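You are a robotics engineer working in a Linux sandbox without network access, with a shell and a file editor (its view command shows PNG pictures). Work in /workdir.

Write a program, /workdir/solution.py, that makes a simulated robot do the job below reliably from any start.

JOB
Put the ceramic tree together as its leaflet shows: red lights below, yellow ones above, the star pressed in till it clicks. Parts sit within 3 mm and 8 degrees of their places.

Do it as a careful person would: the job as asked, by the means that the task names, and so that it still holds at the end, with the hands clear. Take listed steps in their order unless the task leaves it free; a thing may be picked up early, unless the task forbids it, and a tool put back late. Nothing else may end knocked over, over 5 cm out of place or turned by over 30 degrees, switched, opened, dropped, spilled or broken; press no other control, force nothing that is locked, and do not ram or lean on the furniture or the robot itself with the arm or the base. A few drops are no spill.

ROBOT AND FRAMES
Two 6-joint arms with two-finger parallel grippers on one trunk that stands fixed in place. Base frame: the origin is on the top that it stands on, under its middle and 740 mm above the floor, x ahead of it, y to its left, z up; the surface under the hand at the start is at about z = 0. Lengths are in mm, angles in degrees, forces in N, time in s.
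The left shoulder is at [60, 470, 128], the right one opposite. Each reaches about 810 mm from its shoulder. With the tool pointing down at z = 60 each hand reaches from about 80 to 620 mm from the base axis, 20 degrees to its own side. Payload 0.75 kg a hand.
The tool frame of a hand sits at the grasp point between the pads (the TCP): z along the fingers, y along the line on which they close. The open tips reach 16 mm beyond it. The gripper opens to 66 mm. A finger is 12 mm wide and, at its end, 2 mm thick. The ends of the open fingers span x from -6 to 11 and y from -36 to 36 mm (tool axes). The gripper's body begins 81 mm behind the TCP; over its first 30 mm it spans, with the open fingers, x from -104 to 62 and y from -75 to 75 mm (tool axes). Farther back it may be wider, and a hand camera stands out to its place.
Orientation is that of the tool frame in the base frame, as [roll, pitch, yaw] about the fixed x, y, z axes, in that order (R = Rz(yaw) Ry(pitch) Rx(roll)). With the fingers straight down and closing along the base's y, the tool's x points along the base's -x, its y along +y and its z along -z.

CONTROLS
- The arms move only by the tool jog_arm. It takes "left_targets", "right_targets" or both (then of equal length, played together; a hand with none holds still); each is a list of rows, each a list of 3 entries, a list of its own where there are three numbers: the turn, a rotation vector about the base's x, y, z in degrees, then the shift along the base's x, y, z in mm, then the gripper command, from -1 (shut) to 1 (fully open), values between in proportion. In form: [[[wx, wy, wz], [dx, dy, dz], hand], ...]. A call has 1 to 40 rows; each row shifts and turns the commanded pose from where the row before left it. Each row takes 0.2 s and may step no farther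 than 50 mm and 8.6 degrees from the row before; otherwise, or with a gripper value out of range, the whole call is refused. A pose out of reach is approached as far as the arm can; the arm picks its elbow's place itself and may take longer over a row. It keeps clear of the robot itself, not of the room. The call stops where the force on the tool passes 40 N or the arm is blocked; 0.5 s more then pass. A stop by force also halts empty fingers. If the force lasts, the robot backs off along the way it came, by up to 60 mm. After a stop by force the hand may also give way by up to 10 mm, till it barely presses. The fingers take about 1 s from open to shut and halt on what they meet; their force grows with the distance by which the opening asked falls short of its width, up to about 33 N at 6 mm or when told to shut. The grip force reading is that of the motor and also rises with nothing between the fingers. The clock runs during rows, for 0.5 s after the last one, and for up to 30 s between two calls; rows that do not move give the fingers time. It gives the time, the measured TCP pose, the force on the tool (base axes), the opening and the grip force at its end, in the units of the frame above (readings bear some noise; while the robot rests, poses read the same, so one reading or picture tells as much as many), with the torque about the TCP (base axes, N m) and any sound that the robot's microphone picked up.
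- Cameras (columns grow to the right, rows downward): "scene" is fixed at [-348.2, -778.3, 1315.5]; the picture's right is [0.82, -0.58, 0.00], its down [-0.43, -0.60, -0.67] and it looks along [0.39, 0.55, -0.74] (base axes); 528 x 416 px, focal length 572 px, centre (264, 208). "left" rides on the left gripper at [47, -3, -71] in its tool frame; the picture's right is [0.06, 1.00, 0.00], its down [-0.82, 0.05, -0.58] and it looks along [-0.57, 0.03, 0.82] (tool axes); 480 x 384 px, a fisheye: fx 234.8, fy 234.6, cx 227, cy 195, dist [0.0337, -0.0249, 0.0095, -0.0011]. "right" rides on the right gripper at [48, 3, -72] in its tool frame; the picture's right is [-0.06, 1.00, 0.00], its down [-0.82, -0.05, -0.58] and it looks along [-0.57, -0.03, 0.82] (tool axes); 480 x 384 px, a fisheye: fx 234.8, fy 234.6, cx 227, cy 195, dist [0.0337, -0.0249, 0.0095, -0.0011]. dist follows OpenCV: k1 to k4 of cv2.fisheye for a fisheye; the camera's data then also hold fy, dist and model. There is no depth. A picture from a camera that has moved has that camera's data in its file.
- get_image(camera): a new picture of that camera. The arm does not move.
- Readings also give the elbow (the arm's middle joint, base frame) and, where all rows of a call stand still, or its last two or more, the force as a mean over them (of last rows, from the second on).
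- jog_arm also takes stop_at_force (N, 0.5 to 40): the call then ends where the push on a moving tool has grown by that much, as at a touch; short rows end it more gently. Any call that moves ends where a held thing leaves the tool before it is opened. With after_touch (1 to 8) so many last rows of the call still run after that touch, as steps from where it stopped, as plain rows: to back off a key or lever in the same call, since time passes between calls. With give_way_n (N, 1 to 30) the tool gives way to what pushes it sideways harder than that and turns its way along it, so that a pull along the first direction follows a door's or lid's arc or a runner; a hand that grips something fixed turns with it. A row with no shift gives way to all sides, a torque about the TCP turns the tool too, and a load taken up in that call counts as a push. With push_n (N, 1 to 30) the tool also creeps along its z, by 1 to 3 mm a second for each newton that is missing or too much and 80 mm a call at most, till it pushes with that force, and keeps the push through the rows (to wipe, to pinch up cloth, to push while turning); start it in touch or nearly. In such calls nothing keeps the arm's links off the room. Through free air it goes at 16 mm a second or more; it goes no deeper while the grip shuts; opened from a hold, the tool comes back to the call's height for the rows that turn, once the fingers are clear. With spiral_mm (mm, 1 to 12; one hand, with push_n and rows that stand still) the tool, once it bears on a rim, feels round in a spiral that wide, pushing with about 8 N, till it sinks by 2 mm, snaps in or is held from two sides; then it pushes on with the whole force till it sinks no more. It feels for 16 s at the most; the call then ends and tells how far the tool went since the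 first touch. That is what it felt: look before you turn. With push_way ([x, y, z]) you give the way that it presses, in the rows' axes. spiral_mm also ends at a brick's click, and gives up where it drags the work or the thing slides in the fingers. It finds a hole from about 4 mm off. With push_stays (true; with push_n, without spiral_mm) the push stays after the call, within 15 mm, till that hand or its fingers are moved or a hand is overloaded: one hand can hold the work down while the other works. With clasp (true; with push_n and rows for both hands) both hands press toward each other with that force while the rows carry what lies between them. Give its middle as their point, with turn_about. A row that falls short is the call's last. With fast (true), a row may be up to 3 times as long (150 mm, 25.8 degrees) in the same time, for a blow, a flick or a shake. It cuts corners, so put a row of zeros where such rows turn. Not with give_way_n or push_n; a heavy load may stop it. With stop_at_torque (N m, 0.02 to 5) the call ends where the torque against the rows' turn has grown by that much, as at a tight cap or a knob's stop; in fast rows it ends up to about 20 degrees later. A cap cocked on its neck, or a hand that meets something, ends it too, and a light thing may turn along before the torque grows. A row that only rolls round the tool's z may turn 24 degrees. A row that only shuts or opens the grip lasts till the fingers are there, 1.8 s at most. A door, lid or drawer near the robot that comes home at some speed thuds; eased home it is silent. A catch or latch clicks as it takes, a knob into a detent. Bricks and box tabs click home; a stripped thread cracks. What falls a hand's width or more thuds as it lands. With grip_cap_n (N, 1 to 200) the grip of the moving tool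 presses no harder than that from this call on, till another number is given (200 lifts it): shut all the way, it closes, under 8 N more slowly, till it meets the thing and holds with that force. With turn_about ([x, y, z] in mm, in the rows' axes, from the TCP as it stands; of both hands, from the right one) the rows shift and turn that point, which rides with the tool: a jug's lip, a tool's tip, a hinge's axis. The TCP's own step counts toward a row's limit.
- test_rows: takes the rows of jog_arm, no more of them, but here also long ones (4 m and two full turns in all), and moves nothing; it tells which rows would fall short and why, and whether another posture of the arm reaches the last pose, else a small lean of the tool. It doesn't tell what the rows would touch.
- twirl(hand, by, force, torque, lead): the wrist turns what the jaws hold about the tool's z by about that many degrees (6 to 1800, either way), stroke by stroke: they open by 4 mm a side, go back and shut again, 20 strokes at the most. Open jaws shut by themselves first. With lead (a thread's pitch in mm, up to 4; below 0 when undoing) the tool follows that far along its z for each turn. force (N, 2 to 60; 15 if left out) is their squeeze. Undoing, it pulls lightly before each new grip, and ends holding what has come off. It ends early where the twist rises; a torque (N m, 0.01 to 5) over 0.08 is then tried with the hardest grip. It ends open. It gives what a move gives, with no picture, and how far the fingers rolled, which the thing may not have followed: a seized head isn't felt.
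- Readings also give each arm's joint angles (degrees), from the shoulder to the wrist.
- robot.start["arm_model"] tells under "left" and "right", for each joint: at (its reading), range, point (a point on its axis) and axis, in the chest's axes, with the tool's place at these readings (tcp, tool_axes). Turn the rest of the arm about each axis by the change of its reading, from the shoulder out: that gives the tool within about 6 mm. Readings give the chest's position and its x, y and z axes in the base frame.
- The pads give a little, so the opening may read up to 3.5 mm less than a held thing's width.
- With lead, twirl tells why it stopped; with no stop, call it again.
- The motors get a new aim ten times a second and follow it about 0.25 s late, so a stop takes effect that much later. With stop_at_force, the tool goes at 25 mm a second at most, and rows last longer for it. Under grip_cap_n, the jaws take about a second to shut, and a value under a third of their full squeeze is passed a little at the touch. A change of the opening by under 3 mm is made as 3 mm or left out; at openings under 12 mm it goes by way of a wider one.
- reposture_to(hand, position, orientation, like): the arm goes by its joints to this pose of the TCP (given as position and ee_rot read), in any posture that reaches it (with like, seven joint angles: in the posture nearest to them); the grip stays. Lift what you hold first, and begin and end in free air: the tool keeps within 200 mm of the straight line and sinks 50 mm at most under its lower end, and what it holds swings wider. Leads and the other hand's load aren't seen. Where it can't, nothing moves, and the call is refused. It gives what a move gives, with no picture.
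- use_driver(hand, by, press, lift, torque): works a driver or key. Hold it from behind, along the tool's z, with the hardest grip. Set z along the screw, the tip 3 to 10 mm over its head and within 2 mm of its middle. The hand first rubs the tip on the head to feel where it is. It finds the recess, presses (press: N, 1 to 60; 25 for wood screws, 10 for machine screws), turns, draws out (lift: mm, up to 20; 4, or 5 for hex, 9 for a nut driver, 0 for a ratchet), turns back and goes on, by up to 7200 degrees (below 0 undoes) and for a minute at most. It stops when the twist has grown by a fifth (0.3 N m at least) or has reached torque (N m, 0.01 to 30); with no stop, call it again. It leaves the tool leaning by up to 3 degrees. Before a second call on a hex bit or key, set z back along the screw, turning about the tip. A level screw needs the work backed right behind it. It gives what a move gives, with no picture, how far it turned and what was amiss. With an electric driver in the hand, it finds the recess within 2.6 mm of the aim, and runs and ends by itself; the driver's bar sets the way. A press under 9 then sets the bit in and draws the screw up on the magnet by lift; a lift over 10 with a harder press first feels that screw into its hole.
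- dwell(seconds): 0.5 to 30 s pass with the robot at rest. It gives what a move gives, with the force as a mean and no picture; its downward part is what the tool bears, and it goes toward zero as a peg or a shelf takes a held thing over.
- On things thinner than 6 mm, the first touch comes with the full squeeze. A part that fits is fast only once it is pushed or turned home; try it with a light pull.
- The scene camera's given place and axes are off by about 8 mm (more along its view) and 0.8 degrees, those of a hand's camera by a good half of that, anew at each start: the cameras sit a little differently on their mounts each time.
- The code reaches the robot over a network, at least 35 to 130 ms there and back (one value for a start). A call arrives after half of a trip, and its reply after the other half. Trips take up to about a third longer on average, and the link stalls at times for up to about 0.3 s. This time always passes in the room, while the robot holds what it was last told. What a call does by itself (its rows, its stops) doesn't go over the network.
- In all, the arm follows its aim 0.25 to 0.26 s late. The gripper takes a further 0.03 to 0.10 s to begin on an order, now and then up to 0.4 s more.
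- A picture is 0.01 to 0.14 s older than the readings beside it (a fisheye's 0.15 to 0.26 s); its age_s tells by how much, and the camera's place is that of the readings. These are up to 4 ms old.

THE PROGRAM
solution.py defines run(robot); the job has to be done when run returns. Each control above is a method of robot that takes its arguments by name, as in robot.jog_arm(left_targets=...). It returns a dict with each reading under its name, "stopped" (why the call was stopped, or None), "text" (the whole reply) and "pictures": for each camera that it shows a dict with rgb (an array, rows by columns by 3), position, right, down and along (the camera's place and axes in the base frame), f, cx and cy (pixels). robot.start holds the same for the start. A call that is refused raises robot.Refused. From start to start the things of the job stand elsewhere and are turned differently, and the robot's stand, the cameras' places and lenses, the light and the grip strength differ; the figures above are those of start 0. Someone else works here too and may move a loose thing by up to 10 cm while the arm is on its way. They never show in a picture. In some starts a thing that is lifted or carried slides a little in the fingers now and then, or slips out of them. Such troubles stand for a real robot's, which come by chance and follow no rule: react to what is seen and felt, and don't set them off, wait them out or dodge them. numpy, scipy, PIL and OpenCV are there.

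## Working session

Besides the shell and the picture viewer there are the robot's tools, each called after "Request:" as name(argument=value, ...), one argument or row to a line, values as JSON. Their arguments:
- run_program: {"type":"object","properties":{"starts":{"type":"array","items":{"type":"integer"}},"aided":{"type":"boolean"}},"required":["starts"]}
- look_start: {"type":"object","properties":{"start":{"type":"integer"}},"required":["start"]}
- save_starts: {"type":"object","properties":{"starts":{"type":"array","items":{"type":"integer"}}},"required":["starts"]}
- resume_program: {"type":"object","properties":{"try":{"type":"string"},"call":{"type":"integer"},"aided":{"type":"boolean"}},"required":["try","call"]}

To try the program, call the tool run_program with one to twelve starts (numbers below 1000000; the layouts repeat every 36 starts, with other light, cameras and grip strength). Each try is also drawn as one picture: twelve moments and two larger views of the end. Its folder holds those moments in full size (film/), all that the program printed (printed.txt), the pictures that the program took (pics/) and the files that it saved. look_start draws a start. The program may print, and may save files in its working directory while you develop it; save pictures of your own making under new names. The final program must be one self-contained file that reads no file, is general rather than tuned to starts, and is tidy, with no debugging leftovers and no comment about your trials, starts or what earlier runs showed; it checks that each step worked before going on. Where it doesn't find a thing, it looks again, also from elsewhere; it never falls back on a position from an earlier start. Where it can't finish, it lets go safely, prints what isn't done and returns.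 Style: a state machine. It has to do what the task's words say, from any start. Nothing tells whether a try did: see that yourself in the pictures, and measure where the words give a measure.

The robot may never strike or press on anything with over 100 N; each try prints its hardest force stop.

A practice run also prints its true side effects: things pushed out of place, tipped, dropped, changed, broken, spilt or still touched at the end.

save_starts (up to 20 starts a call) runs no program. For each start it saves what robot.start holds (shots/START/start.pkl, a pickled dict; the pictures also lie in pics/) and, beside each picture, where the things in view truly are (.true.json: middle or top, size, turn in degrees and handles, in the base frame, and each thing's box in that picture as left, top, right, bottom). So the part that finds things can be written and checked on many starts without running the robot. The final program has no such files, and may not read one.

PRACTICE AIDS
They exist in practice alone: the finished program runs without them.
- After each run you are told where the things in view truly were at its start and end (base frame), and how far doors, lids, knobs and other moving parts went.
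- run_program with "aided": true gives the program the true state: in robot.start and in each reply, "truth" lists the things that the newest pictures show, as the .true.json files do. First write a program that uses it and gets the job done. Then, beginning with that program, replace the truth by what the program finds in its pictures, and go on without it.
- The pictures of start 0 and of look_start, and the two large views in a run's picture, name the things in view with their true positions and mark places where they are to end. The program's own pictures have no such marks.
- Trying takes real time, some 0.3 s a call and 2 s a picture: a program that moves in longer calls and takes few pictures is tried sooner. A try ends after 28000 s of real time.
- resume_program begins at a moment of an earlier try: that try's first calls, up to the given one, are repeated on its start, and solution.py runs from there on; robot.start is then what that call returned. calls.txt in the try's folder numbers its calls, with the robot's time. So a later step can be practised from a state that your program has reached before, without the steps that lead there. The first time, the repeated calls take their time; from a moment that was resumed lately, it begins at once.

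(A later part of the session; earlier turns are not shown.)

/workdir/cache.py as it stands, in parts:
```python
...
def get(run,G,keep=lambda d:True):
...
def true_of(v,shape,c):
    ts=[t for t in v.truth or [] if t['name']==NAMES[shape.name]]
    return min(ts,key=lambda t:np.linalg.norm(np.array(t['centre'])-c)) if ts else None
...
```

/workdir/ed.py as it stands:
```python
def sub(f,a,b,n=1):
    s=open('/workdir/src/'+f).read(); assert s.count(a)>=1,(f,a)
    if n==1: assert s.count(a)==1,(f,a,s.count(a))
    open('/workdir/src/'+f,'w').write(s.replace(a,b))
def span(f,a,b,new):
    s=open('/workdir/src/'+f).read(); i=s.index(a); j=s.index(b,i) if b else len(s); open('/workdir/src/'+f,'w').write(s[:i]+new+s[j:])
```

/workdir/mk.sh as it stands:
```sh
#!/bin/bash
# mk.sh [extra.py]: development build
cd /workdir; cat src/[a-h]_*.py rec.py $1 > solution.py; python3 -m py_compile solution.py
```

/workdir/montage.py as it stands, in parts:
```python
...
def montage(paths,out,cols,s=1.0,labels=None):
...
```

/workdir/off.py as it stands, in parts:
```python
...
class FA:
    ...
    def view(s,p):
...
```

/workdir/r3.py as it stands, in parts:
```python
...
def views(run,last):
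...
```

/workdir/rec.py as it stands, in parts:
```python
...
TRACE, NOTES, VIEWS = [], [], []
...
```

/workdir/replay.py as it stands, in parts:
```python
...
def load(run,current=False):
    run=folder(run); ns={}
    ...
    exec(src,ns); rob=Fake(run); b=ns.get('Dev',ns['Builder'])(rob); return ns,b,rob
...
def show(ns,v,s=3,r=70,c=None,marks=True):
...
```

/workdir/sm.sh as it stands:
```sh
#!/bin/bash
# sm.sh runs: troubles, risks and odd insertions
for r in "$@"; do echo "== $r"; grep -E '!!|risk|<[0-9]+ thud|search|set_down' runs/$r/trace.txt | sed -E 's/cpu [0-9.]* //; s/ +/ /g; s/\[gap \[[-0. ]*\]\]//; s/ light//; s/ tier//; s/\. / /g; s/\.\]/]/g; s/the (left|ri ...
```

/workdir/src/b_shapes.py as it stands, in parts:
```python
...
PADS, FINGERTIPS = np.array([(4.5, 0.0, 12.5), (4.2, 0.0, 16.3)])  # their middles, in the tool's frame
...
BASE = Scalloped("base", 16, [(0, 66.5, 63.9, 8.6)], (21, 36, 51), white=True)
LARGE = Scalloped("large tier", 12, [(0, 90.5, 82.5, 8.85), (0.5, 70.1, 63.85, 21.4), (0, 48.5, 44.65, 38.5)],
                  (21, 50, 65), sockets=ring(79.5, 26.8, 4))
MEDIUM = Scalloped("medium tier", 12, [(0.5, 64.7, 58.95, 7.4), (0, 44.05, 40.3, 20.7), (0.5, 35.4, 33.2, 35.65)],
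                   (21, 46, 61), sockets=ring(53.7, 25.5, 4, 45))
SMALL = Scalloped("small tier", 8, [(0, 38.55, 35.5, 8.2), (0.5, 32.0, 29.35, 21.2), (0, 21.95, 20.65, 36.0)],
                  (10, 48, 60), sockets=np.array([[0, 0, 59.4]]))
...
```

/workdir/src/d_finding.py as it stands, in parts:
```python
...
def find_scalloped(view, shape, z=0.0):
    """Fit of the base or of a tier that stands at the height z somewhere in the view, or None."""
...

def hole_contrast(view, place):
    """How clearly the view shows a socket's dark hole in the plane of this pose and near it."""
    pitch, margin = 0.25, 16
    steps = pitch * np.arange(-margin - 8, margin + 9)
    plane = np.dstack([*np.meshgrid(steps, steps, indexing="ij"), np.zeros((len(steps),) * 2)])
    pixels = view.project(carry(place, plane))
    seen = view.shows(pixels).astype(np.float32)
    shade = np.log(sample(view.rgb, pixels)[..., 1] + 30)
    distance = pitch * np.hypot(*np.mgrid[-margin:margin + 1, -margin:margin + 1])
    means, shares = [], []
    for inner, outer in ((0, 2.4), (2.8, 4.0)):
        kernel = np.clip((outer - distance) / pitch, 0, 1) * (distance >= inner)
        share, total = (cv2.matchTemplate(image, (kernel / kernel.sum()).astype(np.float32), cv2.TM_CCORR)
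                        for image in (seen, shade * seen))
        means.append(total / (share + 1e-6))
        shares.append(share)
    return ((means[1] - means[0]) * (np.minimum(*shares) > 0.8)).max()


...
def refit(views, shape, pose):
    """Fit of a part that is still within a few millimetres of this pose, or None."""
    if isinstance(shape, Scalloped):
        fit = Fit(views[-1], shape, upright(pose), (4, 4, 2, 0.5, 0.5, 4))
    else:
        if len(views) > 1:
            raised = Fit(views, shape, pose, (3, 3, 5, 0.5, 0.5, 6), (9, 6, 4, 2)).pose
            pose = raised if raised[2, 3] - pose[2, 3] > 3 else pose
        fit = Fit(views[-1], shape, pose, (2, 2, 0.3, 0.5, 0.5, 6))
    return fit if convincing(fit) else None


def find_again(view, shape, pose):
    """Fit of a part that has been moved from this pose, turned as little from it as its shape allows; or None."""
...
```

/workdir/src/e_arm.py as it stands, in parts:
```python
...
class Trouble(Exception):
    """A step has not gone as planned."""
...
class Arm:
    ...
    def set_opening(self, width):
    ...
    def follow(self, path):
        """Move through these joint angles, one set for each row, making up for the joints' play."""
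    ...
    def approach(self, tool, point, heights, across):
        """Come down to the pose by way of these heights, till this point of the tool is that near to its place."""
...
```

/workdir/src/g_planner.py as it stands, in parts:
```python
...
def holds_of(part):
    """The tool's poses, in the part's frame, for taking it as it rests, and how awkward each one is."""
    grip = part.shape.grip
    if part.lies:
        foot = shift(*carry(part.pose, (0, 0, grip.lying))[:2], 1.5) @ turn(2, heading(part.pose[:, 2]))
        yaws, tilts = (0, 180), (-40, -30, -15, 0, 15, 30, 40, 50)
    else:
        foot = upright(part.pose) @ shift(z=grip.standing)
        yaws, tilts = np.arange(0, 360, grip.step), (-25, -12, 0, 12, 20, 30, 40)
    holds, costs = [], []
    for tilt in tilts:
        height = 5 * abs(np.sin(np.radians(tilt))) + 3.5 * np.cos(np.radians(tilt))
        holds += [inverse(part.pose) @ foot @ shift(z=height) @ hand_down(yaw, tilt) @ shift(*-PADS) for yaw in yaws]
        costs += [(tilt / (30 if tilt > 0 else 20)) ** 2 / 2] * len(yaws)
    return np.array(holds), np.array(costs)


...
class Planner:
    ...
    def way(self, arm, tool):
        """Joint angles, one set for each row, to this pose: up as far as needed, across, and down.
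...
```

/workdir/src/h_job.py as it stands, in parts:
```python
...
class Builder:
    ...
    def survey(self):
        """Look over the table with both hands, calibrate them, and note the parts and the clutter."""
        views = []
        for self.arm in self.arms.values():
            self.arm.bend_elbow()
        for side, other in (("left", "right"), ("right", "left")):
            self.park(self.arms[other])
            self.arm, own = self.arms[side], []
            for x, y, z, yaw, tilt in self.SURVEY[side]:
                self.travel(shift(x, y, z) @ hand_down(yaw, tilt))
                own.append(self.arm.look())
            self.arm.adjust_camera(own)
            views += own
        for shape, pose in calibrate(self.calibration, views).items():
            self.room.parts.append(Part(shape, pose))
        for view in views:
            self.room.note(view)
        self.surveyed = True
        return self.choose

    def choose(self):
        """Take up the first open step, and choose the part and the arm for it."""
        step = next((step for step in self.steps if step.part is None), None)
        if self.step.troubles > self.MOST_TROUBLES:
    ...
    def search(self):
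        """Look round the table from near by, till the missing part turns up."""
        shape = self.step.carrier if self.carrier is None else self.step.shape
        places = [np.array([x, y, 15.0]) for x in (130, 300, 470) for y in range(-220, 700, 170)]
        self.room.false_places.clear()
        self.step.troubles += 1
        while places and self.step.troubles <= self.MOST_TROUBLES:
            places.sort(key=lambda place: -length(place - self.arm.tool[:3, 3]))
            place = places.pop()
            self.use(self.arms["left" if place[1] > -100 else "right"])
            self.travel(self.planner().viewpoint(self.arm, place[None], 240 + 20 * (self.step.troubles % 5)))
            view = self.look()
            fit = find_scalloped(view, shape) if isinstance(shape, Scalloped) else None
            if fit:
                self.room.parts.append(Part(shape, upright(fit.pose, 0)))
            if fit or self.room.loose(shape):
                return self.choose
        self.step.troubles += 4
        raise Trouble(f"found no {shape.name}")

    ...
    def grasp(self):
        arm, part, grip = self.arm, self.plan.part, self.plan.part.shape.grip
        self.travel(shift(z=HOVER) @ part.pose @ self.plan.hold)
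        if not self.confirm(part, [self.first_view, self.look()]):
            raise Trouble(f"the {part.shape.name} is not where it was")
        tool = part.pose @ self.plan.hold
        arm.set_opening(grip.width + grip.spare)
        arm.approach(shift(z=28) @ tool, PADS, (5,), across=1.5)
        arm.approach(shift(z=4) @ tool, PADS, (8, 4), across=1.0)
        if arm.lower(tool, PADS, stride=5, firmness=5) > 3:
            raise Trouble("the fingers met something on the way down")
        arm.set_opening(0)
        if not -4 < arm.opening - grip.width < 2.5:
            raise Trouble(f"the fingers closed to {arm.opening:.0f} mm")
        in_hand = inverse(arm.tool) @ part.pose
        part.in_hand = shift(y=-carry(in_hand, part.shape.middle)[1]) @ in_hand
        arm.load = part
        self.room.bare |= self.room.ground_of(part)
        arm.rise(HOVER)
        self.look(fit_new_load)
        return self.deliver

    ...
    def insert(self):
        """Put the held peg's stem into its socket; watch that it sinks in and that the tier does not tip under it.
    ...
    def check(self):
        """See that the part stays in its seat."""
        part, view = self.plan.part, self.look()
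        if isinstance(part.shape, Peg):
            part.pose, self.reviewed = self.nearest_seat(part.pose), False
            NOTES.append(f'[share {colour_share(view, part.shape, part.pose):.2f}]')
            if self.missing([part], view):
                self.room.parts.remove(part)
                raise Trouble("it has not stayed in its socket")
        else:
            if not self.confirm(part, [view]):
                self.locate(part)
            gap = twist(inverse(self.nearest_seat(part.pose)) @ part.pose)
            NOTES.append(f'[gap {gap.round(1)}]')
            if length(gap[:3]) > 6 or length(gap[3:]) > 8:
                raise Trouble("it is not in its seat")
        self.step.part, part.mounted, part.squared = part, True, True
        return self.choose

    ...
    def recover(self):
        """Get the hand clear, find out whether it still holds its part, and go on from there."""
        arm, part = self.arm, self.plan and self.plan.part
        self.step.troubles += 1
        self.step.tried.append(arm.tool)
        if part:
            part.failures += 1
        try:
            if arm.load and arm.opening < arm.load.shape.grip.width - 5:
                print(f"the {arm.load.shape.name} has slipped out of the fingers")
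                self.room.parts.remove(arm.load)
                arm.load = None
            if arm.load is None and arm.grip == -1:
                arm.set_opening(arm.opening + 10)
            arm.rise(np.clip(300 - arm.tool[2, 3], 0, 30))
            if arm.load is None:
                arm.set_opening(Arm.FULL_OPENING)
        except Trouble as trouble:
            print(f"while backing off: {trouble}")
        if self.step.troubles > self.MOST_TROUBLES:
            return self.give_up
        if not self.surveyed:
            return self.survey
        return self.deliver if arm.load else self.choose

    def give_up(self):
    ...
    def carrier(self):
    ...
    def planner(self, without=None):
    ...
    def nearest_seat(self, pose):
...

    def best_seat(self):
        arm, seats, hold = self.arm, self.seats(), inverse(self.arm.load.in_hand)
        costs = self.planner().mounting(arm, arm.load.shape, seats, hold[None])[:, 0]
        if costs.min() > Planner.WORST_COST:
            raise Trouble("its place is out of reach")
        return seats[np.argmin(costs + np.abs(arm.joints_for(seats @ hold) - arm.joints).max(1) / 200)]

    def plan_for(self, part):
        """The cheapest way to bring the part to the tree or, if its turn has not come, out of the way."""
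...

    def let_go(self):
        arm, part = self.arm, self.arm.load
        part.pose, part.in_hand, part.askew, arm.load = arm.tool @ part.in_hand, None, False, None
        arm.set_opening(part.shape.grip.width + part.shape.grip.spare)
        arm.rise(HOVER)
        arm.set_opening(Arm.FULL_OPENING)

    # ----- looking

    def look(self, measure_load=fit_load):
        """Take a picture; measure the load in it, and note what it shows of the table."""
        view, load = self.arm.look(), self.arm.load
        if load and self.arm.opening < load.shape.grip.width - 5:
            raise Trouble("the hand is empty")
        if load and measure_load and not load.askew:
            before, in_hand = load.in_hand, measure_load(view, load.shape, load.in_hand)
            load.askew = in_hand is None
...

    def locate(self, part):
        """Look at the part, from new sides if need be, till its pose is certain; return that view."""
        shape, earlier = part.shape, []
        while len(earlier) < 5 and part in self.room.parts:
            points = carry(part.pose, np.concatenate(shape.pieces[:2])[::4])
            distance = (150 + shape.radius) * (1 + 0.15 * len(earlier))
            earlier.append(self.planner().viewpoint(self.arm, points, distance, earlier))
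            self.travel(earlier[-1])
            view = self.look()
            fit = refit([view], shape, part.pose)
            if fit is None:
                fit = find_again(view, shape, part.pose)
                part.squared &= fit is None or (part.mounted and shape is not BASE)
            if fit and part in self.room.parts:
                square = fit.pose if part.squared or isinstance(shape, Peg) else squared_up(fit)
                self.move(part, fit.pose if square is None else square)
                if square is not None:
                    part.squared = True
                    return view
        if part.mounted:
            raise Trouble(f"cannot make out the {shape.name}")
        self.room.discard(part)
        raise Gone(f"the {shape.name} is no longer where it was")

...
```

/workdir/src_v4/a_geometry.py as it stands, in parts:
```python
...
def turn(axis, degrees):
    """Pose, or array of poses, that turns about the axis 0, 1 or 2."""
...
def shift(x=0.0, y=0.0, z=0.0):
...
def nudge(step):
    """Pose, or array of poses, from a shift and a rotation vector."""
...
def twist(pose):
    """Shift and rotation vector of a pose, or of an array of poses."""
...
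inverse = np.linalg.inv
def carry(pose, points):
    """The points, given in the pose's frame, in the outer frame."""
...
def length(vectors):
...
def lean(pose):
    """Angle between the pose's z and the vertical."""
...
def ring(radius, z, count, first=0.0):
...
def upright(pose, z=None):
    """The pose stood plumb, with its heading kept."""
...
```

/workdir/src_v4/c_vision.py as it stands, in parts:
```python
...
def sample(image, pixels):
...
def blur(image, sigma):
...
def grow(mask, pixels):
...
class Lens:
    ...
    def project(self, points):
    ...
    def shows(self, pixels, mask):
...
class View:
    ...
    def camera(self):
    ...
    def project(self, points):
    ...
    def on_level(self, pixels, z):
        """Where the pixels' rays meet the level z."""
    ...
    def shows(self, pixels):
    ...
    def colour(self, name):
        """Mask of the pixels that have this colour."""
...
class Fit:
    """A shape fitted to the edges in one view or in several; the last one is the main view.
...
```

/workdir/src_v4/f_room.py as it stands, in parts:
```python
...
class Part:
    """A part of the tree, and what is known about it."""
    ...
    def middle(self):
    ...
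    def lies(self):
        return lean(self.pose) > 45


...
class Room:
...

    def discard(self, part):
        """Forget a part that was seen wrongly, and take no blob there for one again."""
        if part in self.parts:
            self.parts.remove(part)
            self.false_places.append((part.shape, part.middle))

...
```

View /workdir/tmp/a.png

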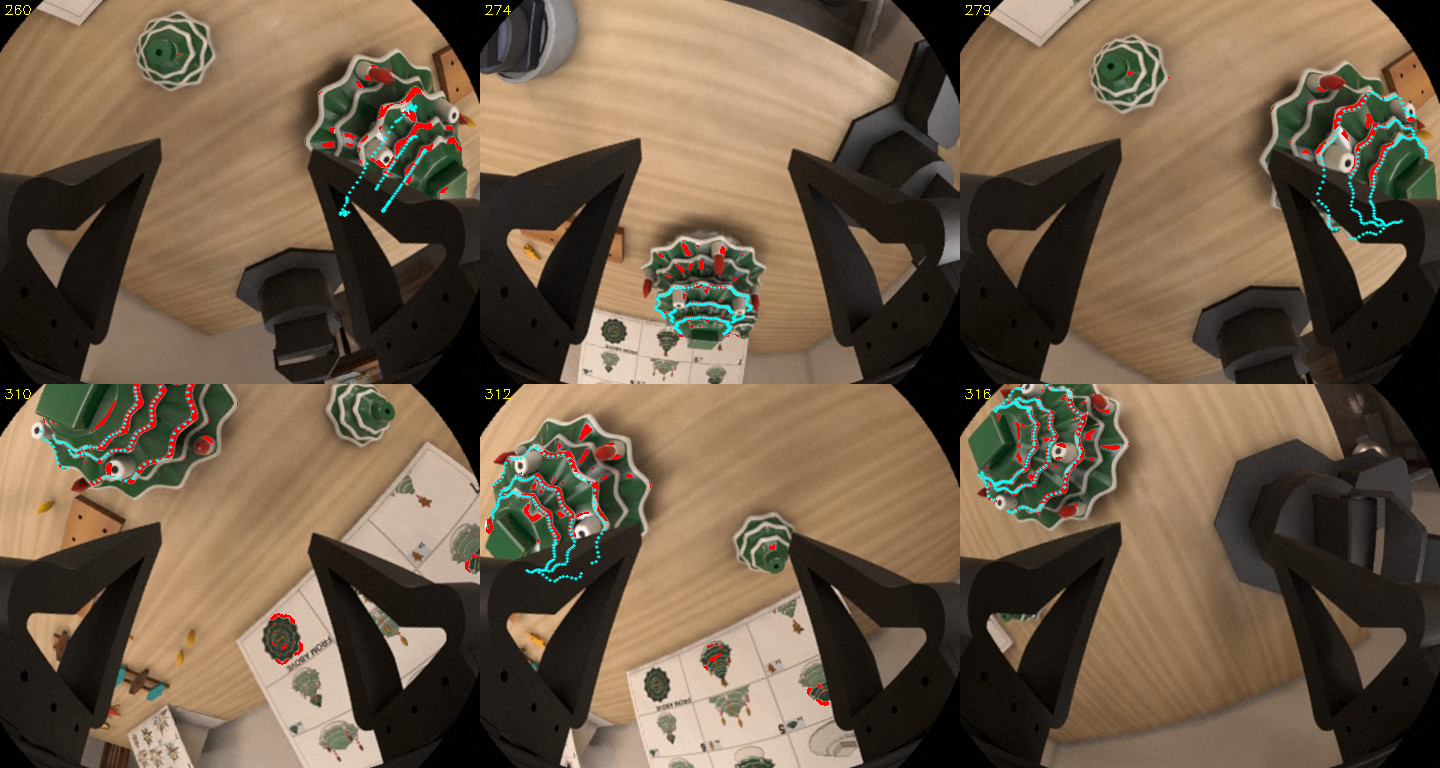

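```bash
cd /workdir; cp -r src src_v5; cat > /tmp/e1.py <<'E'
import sys; sys.path.insert(0,'/workdir')
from ed import *
sub('d_finding.py','''def hole_contrast(''','''def stray_rims(view, tiers):
    """Mask of the white rims on green that belong to none of these tiers."""
    blue = view.channels["blue"]
    ridges = view.colour("white") & (blur(blue, 1) > blur(blue, 3) + 9)
    rims = (ridges & grow(grow(view.colour("green"), -1), 7)).astype(np.uint8)
    for tier in tiers:
        pose = Fit(view, tier.shape, tier.pose, (4, 4, 2, 0.5, 0.5, 4), (12, 8, 5, 3)).pose
        loops = view.project(carry(pose, tier.shape.points)).reshape(len(tier.shape.rims), -1, 2)
        cv2.polylines(rims, list(loops.round().astype(np.int32)), True, 0, 6)
    return rims


def find_fallen(view, shape, others):
    """Fit of a tier that may lean or lie on the tree, or None: random poses are drawn toward the stray rims."""
    rims, dice = stray_rims(view, others), np.random.default_rng(0)
    pixels = view.lens.pixels[grow(rims, 12) & view.colour("green")]
    if len(pixels) == 0:
        return None
    bearings, leans, yaws, lifts = dice.uniform((0, 0, 0, -100), (360, 55, 360, 150), (30000, 4)).T
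    heights = shape.middle[2] + shape.radius * np.sin(np.radians(leans)) + np.maximum(lifts, 0)
    trials = (turn(2, bearings) @ turn(1, leans) @ turn(2, yaws))[:, None]
    trials[:, 0, :3, 3] = view.on_level(dice.choice(pixels, len(trials)), heights)
    for width, kept in ((4, 1000), (4, 600), (3, 400), (2.5, 300), (2, 200), (1.5, 100), (1.2, 40)):
        bands = blur(rims, width) - blur(rims, 2.5 * width)
        scores = sample(bands, view.project(carry(trials, shape.points[::4] - shape.middle))).mean(-1)
        scores[length(trials[..., :3, 3] - view.camera[:3, 3]) > 400] = -1
        poses = trials[np.arange(len(trials)), scores.argmax(1)][np.argsort(-scores.max(1))[:kept]]
        steps = dice.normal(0, width * np.array([0.6, 0.6, 1.3, 1, 1, 1.7]), (29, 6))
        trials = poses[:, None] @ nudge(np.r_[[np.zeros(6)], steps])
    fits = [Fit(view, shape, pose @ shift(*-shape.middle), (8, 8, 12, 8, 8, 8), (6, 4, 3, 2, 2)) for pose in poses]
    fit = max(fits, key=lambda fit: fit.quality * (fit.share_seen > 0.5))
    return refit([view], shape, fit.pose) if fit.quality > 0.78 and fit.share_seen > 0.5 else None


def hole_contrast(''')
sub('d_finding.py','''    if isinstance(shape, Scalloped):
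        fit = Fit(views[-1], shape, upright(pose), (4, 4, 2, 0.5, 0.5, 4))
''','''    if isinstance(shape, Scalloped) and lean(pose) > 4:
        fit = Fit(views[-1], shape, pose, (4, 4, 4, 3, 3, 4))
    elif isinstance(shape, Scalloped):
        fit = Fit(views[-1], shape, upright(pose), (4, 4, 2, 0.5, 0.5, 4))
''')
sub('f_room.py','''        return lean(self.pose) > 45
''','''        return isinstance(self.shape, Peg) and lean(self.pose) > 45
''')
sub('f_room.py','''    def discard(self''','''    def tiers(self, but):
        return [part for part in self.parts if part.shape in (LARGE, MEDIUM, SMALL) and part.shape is not but]

    def discard(self''')
sub('g_planner.py','''foot = upright(part.pose) @ shift(z=grip.standing)''','''foot = part.pose @ shift(z=grip.standing)''')
sub('h_job.py','''            fit = find_scalloped(view, shape) if isinstance(shape, Scalloped) else None
            if fit:
                self.room.parts.append(Part(shape, upright(fit.pose, 0)))
''','''            fit = isinstance(shape, Scalloped) and self.find_loose(view, shape)
            if fit:
                self.room.parts.append(Part(shape, fit.pose))
''')
sub('h_job.py','''            return self.choose
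        self.plan = self.plan_for(part)
''','''            return self.choose
        if self.seated(part):
            return self.check
        self.plan = self.plan_for(part)
''')
sub('h_job.py','''        tool = part.pose @ self.plan.hold
        arm.set_opening(grip.width + grip.spare)
        arm.approach(shift(z=28) @ tool, PADS, (5,), across=1.5)
        arm.approach(shift(z=4) @ tool, PADS, (8, 4), across=1.0)
''','''        tool, up = part.pose @ self.plan.hold, (np.eye(4) if part.lies else part.pose)[:3, 2]
        arm.set_opening(grip.width + grip.spare)
        arm.approach(shift(*28 * up) @ tool, PADS, (5,), across=1.5)
        arm.approach(shift(*4 * up) @ tool, PADS, (8, 4), across=1.0)
''')
sub('h_job.py','''            gap = twist(inverse(self.nearest_seat(part.pose)) @ part.pose)
            NOTES.append(f'[gap {gap.round(1)}]')
            if length(gap[:3]) > 6 or length(gap[3:]) > 8:
''','''            NOTES.append(f'[gap {twist(inverse(self.nearest_seat(part.pose)) @ part.pose).round(1)}]')
            if not self.seated(part):
''')
sub('h_job.py','''    def best_seat(self):''','''    def seated(self, part):
        gap = twist(inverse(self.nearest_seat(part.pose)) @ part.pose)
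        return part.shape is self.step.shape and length(gap[:3]) < 6 and length(gap[3:]) < 8

    def best_seat(self):''')
span('h_job.py','''        arm, part = self.arm, self.plan and self.plan.part
        self.step.troubles += 1''','''            if arm.load is None and arm.grip == -1:''','''        arm, part, after = self.arm, self.plan and self.plan.part, self.choose
        self.step.troubles += 1
        self.step.tried.append(arm.tool)
        if part:
            part.failures += 1
        if arm.load and arm.opening < arm.load.shape.grip.width - 5:
            after = self.lose_load()
        try:
''')
sub('h_job.py','''        return self.deliver if arm.load else self.choose
''','''        return self.deliver if arm.load else after
''')
sub('h_job.py','''    # ----- looking
''','''    def lose_load(self):
        """Reckon where the part that has slipped out may have landed; return the state that looks for it."""
        part = self.arm.load
        print(f"the {part.shape.name} has slipped out of the fingers")
        part.pose, part.in_hand, part.askew, self.arm.load = self.arm.tool @ part.in_hand, None, False, None
        seat = self.nearest_seat(part.pose)
        off_seat = length((part.pose - seat)[:2, 3])
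        if isinstance(part.shape, Scalloped):
            part.pose, part.squared = upright(part.pose, seat[2, 3] if off_seat < 50 else 0), False
            return self.inspect
        if off_seat < 8 and part.shape is self.step.shape:
            return self.check
        self.room.parts.remove(part)
        return self.choose

    # ----- looking
''')
sub('h_job.py','''                fit = find_again(view, shape, part.pose)
''','''                loose_tier = isinstance(shape, Scalloped) and not part.mounted
                fit = self.find_loose(view, shape) if loose_tier else find_again(view, shape, part.pose)
''')
sub('h_job.py','''    def locate(self, part):''','''    def find_loose(self, view, shape):
        """Fit of the base or of a tier anywhere in the view, or None."""
        fit = find_scalloped(view, shape)
        fit = fit and refit([view], shape, upright(fit.pose, 0))
        return fit if fit or shape is BASE else find_fallen(view, shape, self.room.tiers(but=shape))

    def locate(self, part):''')
E
cat ed.py; python3 /tmp/e1.py; grep -n -A22 "def recover" src/h_job.py
```

```text
def sub(f,a,b,n=1):
    s=open('/workdir/src/'+f).read(); assert s.count(a)>=1,(f,a)
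    if n==1: assert s.count(a)==1,(f,a,s.count(a))
    open('/workdir/src/'+f,'w').write(s.replace(a,b))
def span(f,a,b,new):
    s=open('/workdir/src/'+f).read(); i=s.index(a); j=s.index(b,i) if b else len(s); open('/workdir/src/'+f,'w').write(s[:i]+new+s[j:])
298:    def recover(self):
299-        """Get the hand clear, find out whether it still holds its part, and go on from there."""
300-        arm, part, after = self.arm, self.plan and self.plan.part, self.choose
301-        self.step.troubles += 1
302-        self.step.tried.append(arm.tool)
303-        if part:
304-            part.failures += 1
305-        if arm.load and arm.opening < arm.load.shape.grip.width - 5:
306-            after = self.lose_load()
307-        try:
308-            if arm.load is None and arm.grip == -1:
309-                arm.set_opening(arm.opening + 10)
310-            arm.rise(np.clip(300 - arm.tool[2, 3], 0, 30))
311-            if arm.load is None:
312-                arm.set_opening(Arm.FULL_OPENING)
313-        except Trouble as trouble:
314-            print(f"while backing off: {trouble}")
315-        if self.step.troubles > self.MOST_TROUBLES:
316-            return self.give_up
317-        if not self.surveyed:
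318-            return self.survey
319-        return self.deliver if arm.load else after
320-
```

```bash
cd /workdir; cat > x4.py <<'E'


class Dev(Builder):
    """lets parts go on purpose, to practise the recovery"""
    N = {'large tier': 2, 'medium tier': 3, 'small tier': 3, 'star': 2, 'red light': 0, 'yellow light': 0}
    def __init__(s, robot):
        super().__init__(robot); s.rng = np.random.default_rng(int(abs(robot.start['left_position'][0]) * 10)); s.drops = dict(s.N)
    def travel(s, tool):
        arm = s.arm; load = arm.load
        if load and s.drops[load.shape.name] > 0 and s.rng.random() < (0.55 if isinstance(load.shape, Scalloped) else 0.9):
            s.drops[load.shape.name] -= 1
            path = s.planner().way(arm, tool); k = s.rng.integers(len(path) // 4, len(path) + 1)
            if k: arm.follow(path[:k])
            at = (arm.tool @ load.in_hand)[:3, 3]
            arm.set_opening(load.shape.grip.width + 12); arm.set_opening(0)
            raise Trouble(f'dev drop {length((at - s.carrier.pose[:3, 3])[:2]):.0f} off, z {at[2]:.0f}')
        super().travel(tool)
    def inspect(s):
        try: return super().inspect()
        finally:
            p = s.plan.part
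            if p.failures: NOTES.append(f'[landed {length((p.pose - s.carrier.pose)[:2, 3]):.0f} off, z {p.pose[2, 3]:.0f} lean {lean(p.pose):.0f} {"" if p in s.room.parts else "LOST"}]')
E
./mk.sh x4.py; sed -i "s/grep -E '!!|risk|/grep -E '!!|landed|risk|/" sm.sh
```

```text
(no output)
```

Request:
run_program(
  starts=[24,11,26,30],
  aided=true,
)

```text
start 24: the program ran to its end; ended at 895 s after 431 calls; force stops 0; side effects: none; picture: runs/028_start24/film.png
truly, at the start (base frame, mm): tree base middle [313.0, 174.0, 26.0], turned -114.0 degrees; large tree tier middle [372.0, 428.0, 33.0], turned 21.0 degrees; red peg light middle [433.0, 89.0, 19.0], turned -2.0 degrees; red peg light middle [155.0, 86.0, 19.0], turned -177.0 degrees; red peg light middle [390.0, -168.0, 19.0], turned -79.0 degrees; red peg light middle [387.0, -234.0, 19.0], turned 51.0 degrees; medium tree tier middle [455.0, -42.0, 31.0], turned -33.0 degrees; yellow peg light middle [496.0, 129.0, 19.0], turned -5.0 degrees; yellow peg light middle [162.0, 6.0, 19.0], turned -131.0 degrees; yellow peg light middle [185.0, 64.0, 19.0], turned 61.0 degrees; small tree tier middle [489.0, 233.0, 30.0], turned 24.0 degrees; star middle [108.0, 24.0, 6.0], turned -18.0 degrees; peg block middle [290.0, -125.0, 8.0], turned -90.0 degrees; long brown ray middle [379.0, -366.0, 14.0], turned 90.0 degrees; long brown ray middle [286.0, -366.0, 14.0], turned 88.0 degrees; short teal ray middle [332.0, -380.0, 14.0], turned 88.0 degrees
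truly, at the end (base frame, mm): tree base middle [313.0, 174.0, 26.0], turned -114.0 degrees; large tree tier middle [314.0, 174.0, 69.0], turned -24.0 degrees; red peg light middle [386.0, 142.0, 72.0], turned -135.0 degrees; red peg light middle [289.0, 104.0, 76.0], turned 157.0 degrees; medium tree tier middle [60.0, 263.0, 32.0], turned -59.0 degrees; yellow peg light middle [496.0, 129.0, 19.0], turned -5.0 degrees; small tree tier middle [489.0, 233.0, 30.0], turned 24.0 degrees; star middle [108.0, 24.0, 6.0], turned -18.0 degrees; short teal ray middle [332.0, -380.0, 14.0], turned 88.0 degrees; long brown ray middle [286.0, -366.0, 14.0], turned 88.0 degrees; long brown ray middle [379.0, -366.0, 14.0], turned 90.0 degrees; clock back middle [366.0, -630.0, 28.0], turned -90.0 degrees; short teal ray middle [426.0, -380.0, 14.0], turned 90.0 degrees; ray rest middle [400.0, -375.0, 5.0], turned -90.0 degrees; long brown ray middle [473.0, -366.0, 14.0], turned 92.0 degrees; short teal ray middle [520.0, -380.0, 14.0], turned 92.0 degrees
large tier: dev drop 185 off, z 71
the large tier has slipped out of the fingers
medium tier: the fingers met something on the way down
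medium tier: dev drop 197 off, z 74
the medium tier has slipped out of the fingers
medium tier: dev drop 111 off, z 136
the medium tier has slipped out of the fingers
medium tier: dev drop 71 off, z 147
the medium tier has slipped out of the fingers
medium tier: found no medium tier
medium tier: found no medium tier
Not done: medium tier not in place, yellow light not in place, yellow light not in place, yellow light not in place, yellow light not in place, small tier not in place, star not in place, star not pressed in.

start 11: the program ran to its end; ended at 875 s after 429 calls; force stops 0; side effects: none; picture: runs/028_start11/film.png
truly, at the start (base frame, mm): tree base middle [286.0, 254.0, 26.0], turned -90.0 degrees; large tree tier middle [267.0, 445.0, 33.0], turned 166.0 degrees; red peg light middle [378.0, 130.0, 19.0], turned 18.0 degrees; red peg light middle [500.0, 212.0, 19.0], turned -164.0 degrees; red peg light middle [198.0, 151.0, 19.0], turned -34.0 degrees; red peg light middle [444.0, -4.0, 19.0], turned -171.0 degrees; medium tree tier middle [468.0, 107.0, 31.0], turned -92.0 degrees; yellow peg light middle [502.0, -57.0, 19.0], turned 10.0 degrees; yellow peg light middle [492.0, 3.0, 19.0], turned 74.0 degrees; yellow peg light middle [217.0, -38.0, 19.0], turned 40.0 degrees; yellow peg light middle [217.0, 94.0, 19.0], turned -153.0 degrees; small tree tier middle [471.0, 390.0, 30.0], turned -45.0 degrees; star middle [386.0, -80.0, 6.0], turned 89.0 degrees; peg block middle [290.0, 25.0, 8.0], turned -90.0 degrees; long brown ray middle [285.0, -216.0, 14.0], turned 88.0 degrees; short teal ray middle [332.0, -230.0, 14.0], turned 88.0 degrees
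truly, at the end (base frame, mm): tree base middle [285.0, 253.0, 26.0], turned -89.0 degrees; large tree tier middle [286.0, 253.0, 69.0], turned 90.0 degrees; red peg light middle [364.0, 254.0, 72.0], turned -156.0 degrees; red peg light middle [285.0, 174.0, 72.0], turned -170.0 degrees; red peg light middle [285.0, 332.0, 72.0], turned -37.0 degrees; red peg light middle [206.0, 253.0, 72.0], turned -170.0 degrees; medium tree tier middle [210.0, 508.0, 32.0], turned 38.0 degrees; yellow peg light middle [502.0, -57.0, 19.0], turned 10.0 degrees; yellow peg light middle [492.0, 3.0, 19.0], turned 74.0 degrees; yellow peg light middle [217.0, -38.0, 19.0], turned 40.0 degrees; yellow peg light middle [217.0, 94.0, 19.0], turned -153.0 degrees; small tree tier middle [462.0, 472.0, 30.0], turned -43.0 degrees; star middle [386.0, -80.0, 6.0], turned 89.0 degrees; clock back middle [365.0, -480.0, 28.0], turned -90.0 degrees; short teal ray middle [332.0, -230.0, 14.0], turned 88.0 degrees; long brown ray middle [285.0, -216.0, 14.0], turned 88.0 degrees
large tier: dev drop 17 off, z 169
the large tier has slipped out of the fingers
large tier: dev drop 134 off, z 117
the large tier has slipped out of the fingers
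medium tier: dev drop 132 off, z 149
the medium tier has slipped out of the fingers
medium tier: dev drop 44 off, z 168
the medium tier has slipped out of the fingers
medium tier: found no medium tier
medium tier: found no medium tier
medium tier: found no medium tier
Not done: medium tier not in place, yellow light not in place, yellow light not in place, yellow light not in place, yellow light not in place, small tier not in place, star not in place, star not pressed in.

start 26: the program ran to its end; ended at 998 s after 455 calls; force stops 0; side effects: tree medium was dropped, not set down; picture: runs/028_start26/film.png
truly, at the start (base frame, mm): tree base middle [346.0, 71.0, 26.0], turned -86.0 degrees; large tree tier middle [266.0, 359.0, 33.0], turned -14.0 degrees; red peg light middle [209.0, -66.0, 19.0], turned 126.0 degrees; red peg light middle [191.0, 163.0, 19.0], turned 6.0 degrees; red peg light middle [199.0, 11.0, 19.0], turned -1.0 degrees; red peg light middle [268.0, -258.0, 19.0], turned -75.0 degrees; medium tree tier middle [440.0, -146.0, 31.0], turned -162.0 degrees; yellow peg light middle [384.0, 191.0, 19.0], turned 88.0 degrees; yellow peg light middle [435.0, 172.0, 19.0], turned -179.0 degrees; yellow peg light middle [265.0, 187.0, 19.0], turned 160.0 degrees; yellow peg light middle [497.0, 111.0, 19.0], turned -159.0 degrees; small tree tier middle [459.0, 268.0, 30.0], turned -154.0 degrees; star middle [136.0, 58.0, 6.0], turned 71.0 degrees; peg block middle [290.0, -125.0, 8.0], turned -90.0 degrees; tree leaflet middle [669.0, 27.0, 133.0], turned -89.0 degrees; long brown ray middle [379.0, -366.0, 14.0], turned 90.0 degrees
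truly, at the end (base frame, mm): tree base middle [347.0, 70.0, 26.0], turned -84.0 degrees; large tree tier middle [346.0, 71.0, 69.0], turned 5.0 degrees; red peg light middle [268.0, 64.0, 72.0], turned 126.0 degrees; red peg light middle [340.0, 149.0, 72.0], turned -63.0 degrees; red peg light middle [353.0, -8.0, 72.0], turned 88.0 degrees; red peg light middle [425.0, 77.0, 72.0], turned 93.0 degrees; medium tree tier middle [350.0, -182.0, 35.0], turned 176.0 degrees; yellow peg light middle [384.0, 191.0, 19.0], turned 88.0 degrees; yellow peg light middle [435.0, 172.0, 19.0], turned -179.0 degrees; yellow peg light middle [265.0, 187.0, 19.0], turned 160.0 degrees; yellow peg light middle [497.0, 111.0, 19.0], turned -159.0 degrees; small tree tier middle [459.0, 268.0, 30.0], turned -154.0 degrees; star middle [136.0, 58.0, 6.0], turned 71.0 degrees; short teal ray middle [332.0, -380.0, 14.0], turned 88.0 degrees; long brown ray middle [286.0, -366.0, 14.0], turned 88.0 degrees; long brown ray middle [379.0, -366.0, 14.0], turned 90.0 degrees
large tier: the left arm stopped: stopped in row 6 (left hand): the held thing left the tool; the commanded pose is now the measured one
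the large tier has slipped out of the fingers
large tier: the large tier is not where it was
large tier: dev drop 4 off, z 81
the large tier has slipped out of the fingers
medium tier: dev drop 338 off, z 139
the medium tier has slipped out of the fingers
medium tier: dev drop 247 off, z 147
the medium tier has slipped out of the fingers
medium tier: dev drop 117 off, z 197
the medium tier has slipped out of the fingers
medium tier: found no medium tier
medium tier: found no medium tier
Not done: medium tier not in place, yellow light not in place, yellow light not in place, yellow light not in place, yellow light not in place, small tier not in place, star not in place, star not pressed in.

start 30: the program ran to its end; ended at 869 s after 402 calls; force stops 0; side effects: none; picture: runs/028_start30/film.png
truly, at the start (base frame, mm): tree base middle [236.0, 205.0, 26.0], turned -133.0 degrees; large tree tier middle [311.0, 472.0, 33.0], turned -150.0 degrees; red peg light middle [157.0, 24.0, 19.0], turned -21.0 degrees; red peg light middle [408.0, -94.0, 19.0], turned 15.0 degrees; red peg light middle [161.0, 73.0, 19.0], turned -155.0 degrees; red peg light middle [336.0, 25.0, 19.0], turned 15.0 degrees; medium tree tier middle [438.0, 40.0, 31.0], turned -109.0 degrees; yellow peg light middle [379.0, 187.0, 19.0], turned 111.0 degrees; yellow peg light middle [266.0, 87.0, 19.0], turned -151.0 degrees; yellow peg light middle [410.0, -136.0, 19.0], turned -172.0 degrees; yellow peg light middle [501.0, 202.0, 19.0], turned -33.0 degrees; small tree tier middle [488.0, 281.0, 30.0], turned -29.0 degrees; star middle [187.0, -183.0, 6.0], turned -17.0 degrees; peg block middle [290.0, -25.0, 8.0], turned -90.0 degrees; long brown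 ray middle [286.0, -266.0, 14.0], turned 88.0 degrees; short teal ray middle [332.0, -280.0, 14.0], turned 88.0 degrees
truly, at the end (base frame, mm): large tree tier middle [236.0, 203.0, 69.0], turned -43.0 degrees; red peg light middle [294.0, 149.0, 72.0], turned -141.0 degrees; red peg light middle [182.0, 146.0, 72.0], turned 39.0 degrees; red peg light middle [363.0, 240.0, 6.0], turned 17.0 degrees; medium tree tier middle [407.0, 375.0, 32.0], turned 41.0 degrees; yellow peg light middle [379.0, 187.0, 19.0], turned 111.0 degrees; yellow peg light middle [410.0, -136.0, 19.0], turned -172.0 degrees; yellow peg light middle [501.0, 202.0, 19.0], turned -33.0 degrees; small tree tier middle [488.0, 281.0, 30.0], turned -29.0 degrees; star middle [187.0, -183.0, 6.0], turned -17.0 degrees; clock back middle [365.0, -530.0, 28.0], turned -90.0 degrees; short teal ray middle [332.0, -280.0, 14.0], turned 88.0 degrees; long brown ray middle [286.0, -266.0, 14.0], turned 88.0 degrees; long brown ray middle [379.0, -266.0, 14.0], turned 90.0 degrees; short teal ray middle [426.0, -280.0, 14.0], turned 90.0 degrees; ray rest middle [400.0, -275.0, 5.0], turned -90.0 degrees
large tier: dev drop 252 off, z 40
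the large tier has slipped out of the fingers
large tier: dev drop 2 off, z 85
the large tier has slipped out of the fingers
medium tier: dev drop 82 off, z 137
the medium tier has slipped out of the fingers
medium tier: found no medium tier
medium tier: found no medium tier
medium tier: found no medium tier
Not done: medium tier not in place, yellow light not in place, yellow light not in place, yellow light not in place, yellow light not in place, small tier not in place, star not in place, star not pressed in.
```

```bash
cd /workdir; export OMP_NUM_THREADS=1 OPENBLAS_NUM_THREADS=1; for s in 24 11 26 30; do ./sm.sh 028_start$s | grep -v search | cut -c1-150; python3 tl.py 028_start$s 0 500 medium | tr '\n' '|'; echo; done; ls runs/028_start26/film
```

```text
== 028_start24
 45 stack large left cost 0.0 at [192 286 135] !! dev drop 185 off, z 71
 50 inspect large left cost 1.0 at [171 374 147] [landed 189 off, z 0 lean 0 ]
 268 grasp medium left cost 0.5 at [458 -42 69] !! the fingers met something on the way down
 272 inspect medium left cost 1.9 at [353 -1 81] [landed 258 off, z -0 lean 0 ]
 289 stack medium left cost 1.9 at [391 -8 138] !! dev drop 197 off, z 74
 294 inspect medium left cost 2.4 at [422 43 127] [landed 194 off, z 8 lean 8 ]
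 311 stack medium left cost 2.4 at [290 283 202] !! dev drop 111 off, z 136
 316 inspect medium left cost 3.0 at [334 351 114] [landed 102 off, z 35 lean 33 ]
 329 grasp medium left cost 3.0 at [284 313 132] [risk 34]
 334 stack medium left cost 3.0 at [248 203 212] !! dev drop 71 off, z 147
 348 inspect medium left cost 3.0 at [350 188 248] [landed 69 off, z 0 lean 0 LOST]
0.4:1.1/1.4 0.5:1.1/0.4 1.8:1.5/1.3 1.1:1.4/1.6 
3 mediu [455, -42, 31] t0|286 mediu [454, -41, 70] t1|294 mediu [386, -4, 38] t8|308 mediu [384, -3, 71] t8|316 mediu [282, 289, 59] t33|329 mediu [280, 291, 103] t33|331 mediu [236, 199, 152] t15|339 mediu [60, 263, 32] t132|
== 028_start11
 46 stack large left cost 0.0 at [277 276 235] <45 thud> !! dev drop 17 off, z 169
 51 inspect large left cost 1.0 at [258 171 178] [landed 76 off, z 29 lean 19 ]
 67 stack large left cost 1.0 at [315 368 184] !! dev drop 134 off, z 117
 72 inspect large left cost 2.0 at [292 455 142] [landed 163 off, z -0 lean 0 ]
 170 set_down red left cost 9.2 at [113 98 61] 
 307 stack medium left cost 0.0 at [392 339 210] !! dev drop 132 off, z 149
 312 inspect medium left cost 1.0 at [378 441 99] [landed 126 off, z 27 lean 25 ]
 325 grasp medium left cost 1.0 at [401 360 126] [risk 15]
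 328 stack medium left cost 1.0 at [279 285 231] !! dev drop 44 off, z 168
 343 inspect medium left cost 1.0 at [234 85 246] [landed 44 off, z 86 lean 0 LOST]
0.4:1.0/1.3 0.6:1.2/0.4 1.1:1.4/0.8 0.4:1.0/1.3 
4 mediu [468, 107, 31] t0|303 mediu [469, 107, 72] t0|312 mediu [384, 351, 54] t25|325 mediu [384, 350, 98] t25|333 mediu [210, 508, 32] t132|
== 028_start26
 45 stack large left cost 0.0 at [295 310 146] !! row 6 (left hand): the held thing lef
 50 inspect large left cost 1.0 at [261 370 143] [landed 298 off, z -0 lean 0 ]
 52 grasp large left cost 1.0 at [266 352 113] !! the large tier is not where it was
 56 inspect large left cost 2.0 at [236 416 142] [landed 316 off, z -0 lean 0 ]
 75 stack large left cost 2.0 at [341 72 148] !! dev drop 4 off, z 81
 80 inspect large left cost 2.0 at [289 29 179] [landed 1 off, z 36 lean 0 ]
 227 set_down red right cost 8.4 at [113 -84 72] 
 292 stack medium right cost 0.5 at [ 496 -242 207] !! dev drop 338 off, z 139
 297 inspect medium right cost 1.5 at [ 446 -172 116] [landed 335 off, z -1 lean 0 ]
 314 stack medium right cost 1.5 at [ 444 -156 217] <313 thud> !! dev drop 247 off, z 147
 319 inspect medium right cost 2.5 at [ 519 -188 112] [landed 248 off, z -1 lean 1 ]
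 335 stack medium right cost 2.5 at [388 -35 265] !! dev drop 117 off, z 197
 349 inspect medium right cost 2.5 at [209 29 181] [landed 118 off, z 0 lean 0 LOST]
1.2:1.4/0.1 1.1:1.4/1.3 0.6:1.2/0.4 0.5:1.1/0.8 
3 mediu [440, -146, 31] t0|289 mediu [440, -145, 74] t0|297 mediu [485, -234, 31] t0|311 mediu [486, -234, 74] t0|319 mediu [448, -156, 31] t0|332 mediu [447, -157, 71] t0|340 mediu [350, -182, 35] t135|
== 028_start30
 49 stack large left cost 0.0 at [325 440 109] !! dev drop 252 off, z 40
 54 inspect large left cost 1.0 at [245 423 152] [landed 250 off, z -0 lean 0 ]
 72 stack large left cost 1.0 at [233 205 150] !! dev drop 2 off, z 85
 77 inspect large left cost 1.0 at [228 285 186] [landed 1 off, z 35 lean 0 ]
 264 stack medium left cost 0.1 at [305 252 203] !! dev drop 82 off, z 137
 278 inspect medium left cost 0.1 at [211 224 248] [landed 82 off, z 0 lean 0 LOST]
0.4:1.0/0.9 0.4:1.0/1.3 1.1:1.4/0.3 0.4:1.0/1.2 
3 mediu [438, 40, 31] t0|261 mediu [439, 40, 72] t0|269 mediu [407, 375, 32] t132|
00_0s.png
01_39s.png
02_102s.png
03_137s.png
04_177s.png
05_226s.png
06_319s.png
07_398s.png
08_502s.png
09_624s.png
10_865s.png
11_998s.png
```

```bash
cd /workdir; export OMP_NUM_THREADS=1 OPENBLAS_NUM_THREADS=1; cat > f2.py <<'E'
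"""f2.py name run:from ...: closest crops of a part"""
from cache import *
G=globals(); NOTES=[]; exec(''.join(open(f).read() for f in sorted(glob.glob('src/[a-h]_*.py'))),G)
shape=G[sys.argv[1]]; ims=[];L=[]
for a in sys.argv[2:]:
    run,first=a.split(':'); c=[]
    for v in get(run,G,lambda d:d['call']>=int(first)):
        t=true_of(v,shape,0)
        if t and v.shows(v.project(np.array(t['centre'])+ring(shape.radius*.8,0,12))).mean()>.9: c.append((length(v.camera[:3,3]-t['centre']),v,t))
    c.sort(key=lambda x:x[0])
    for d,v,t in c[:3]:
        ims.append(show(G,v,2,85,v.project(np.array([t['centre']]))[0],False)); L.append(f'{run[-2:]} {v.call} d{d:.0f}')
montage(ims,'tmp/a.png',4,1,L)
E
python3 f2.py MEDIUM 028_start24:339 028_start11:333 028_start26:340 028_start30:269
```

```text
(no output)
```

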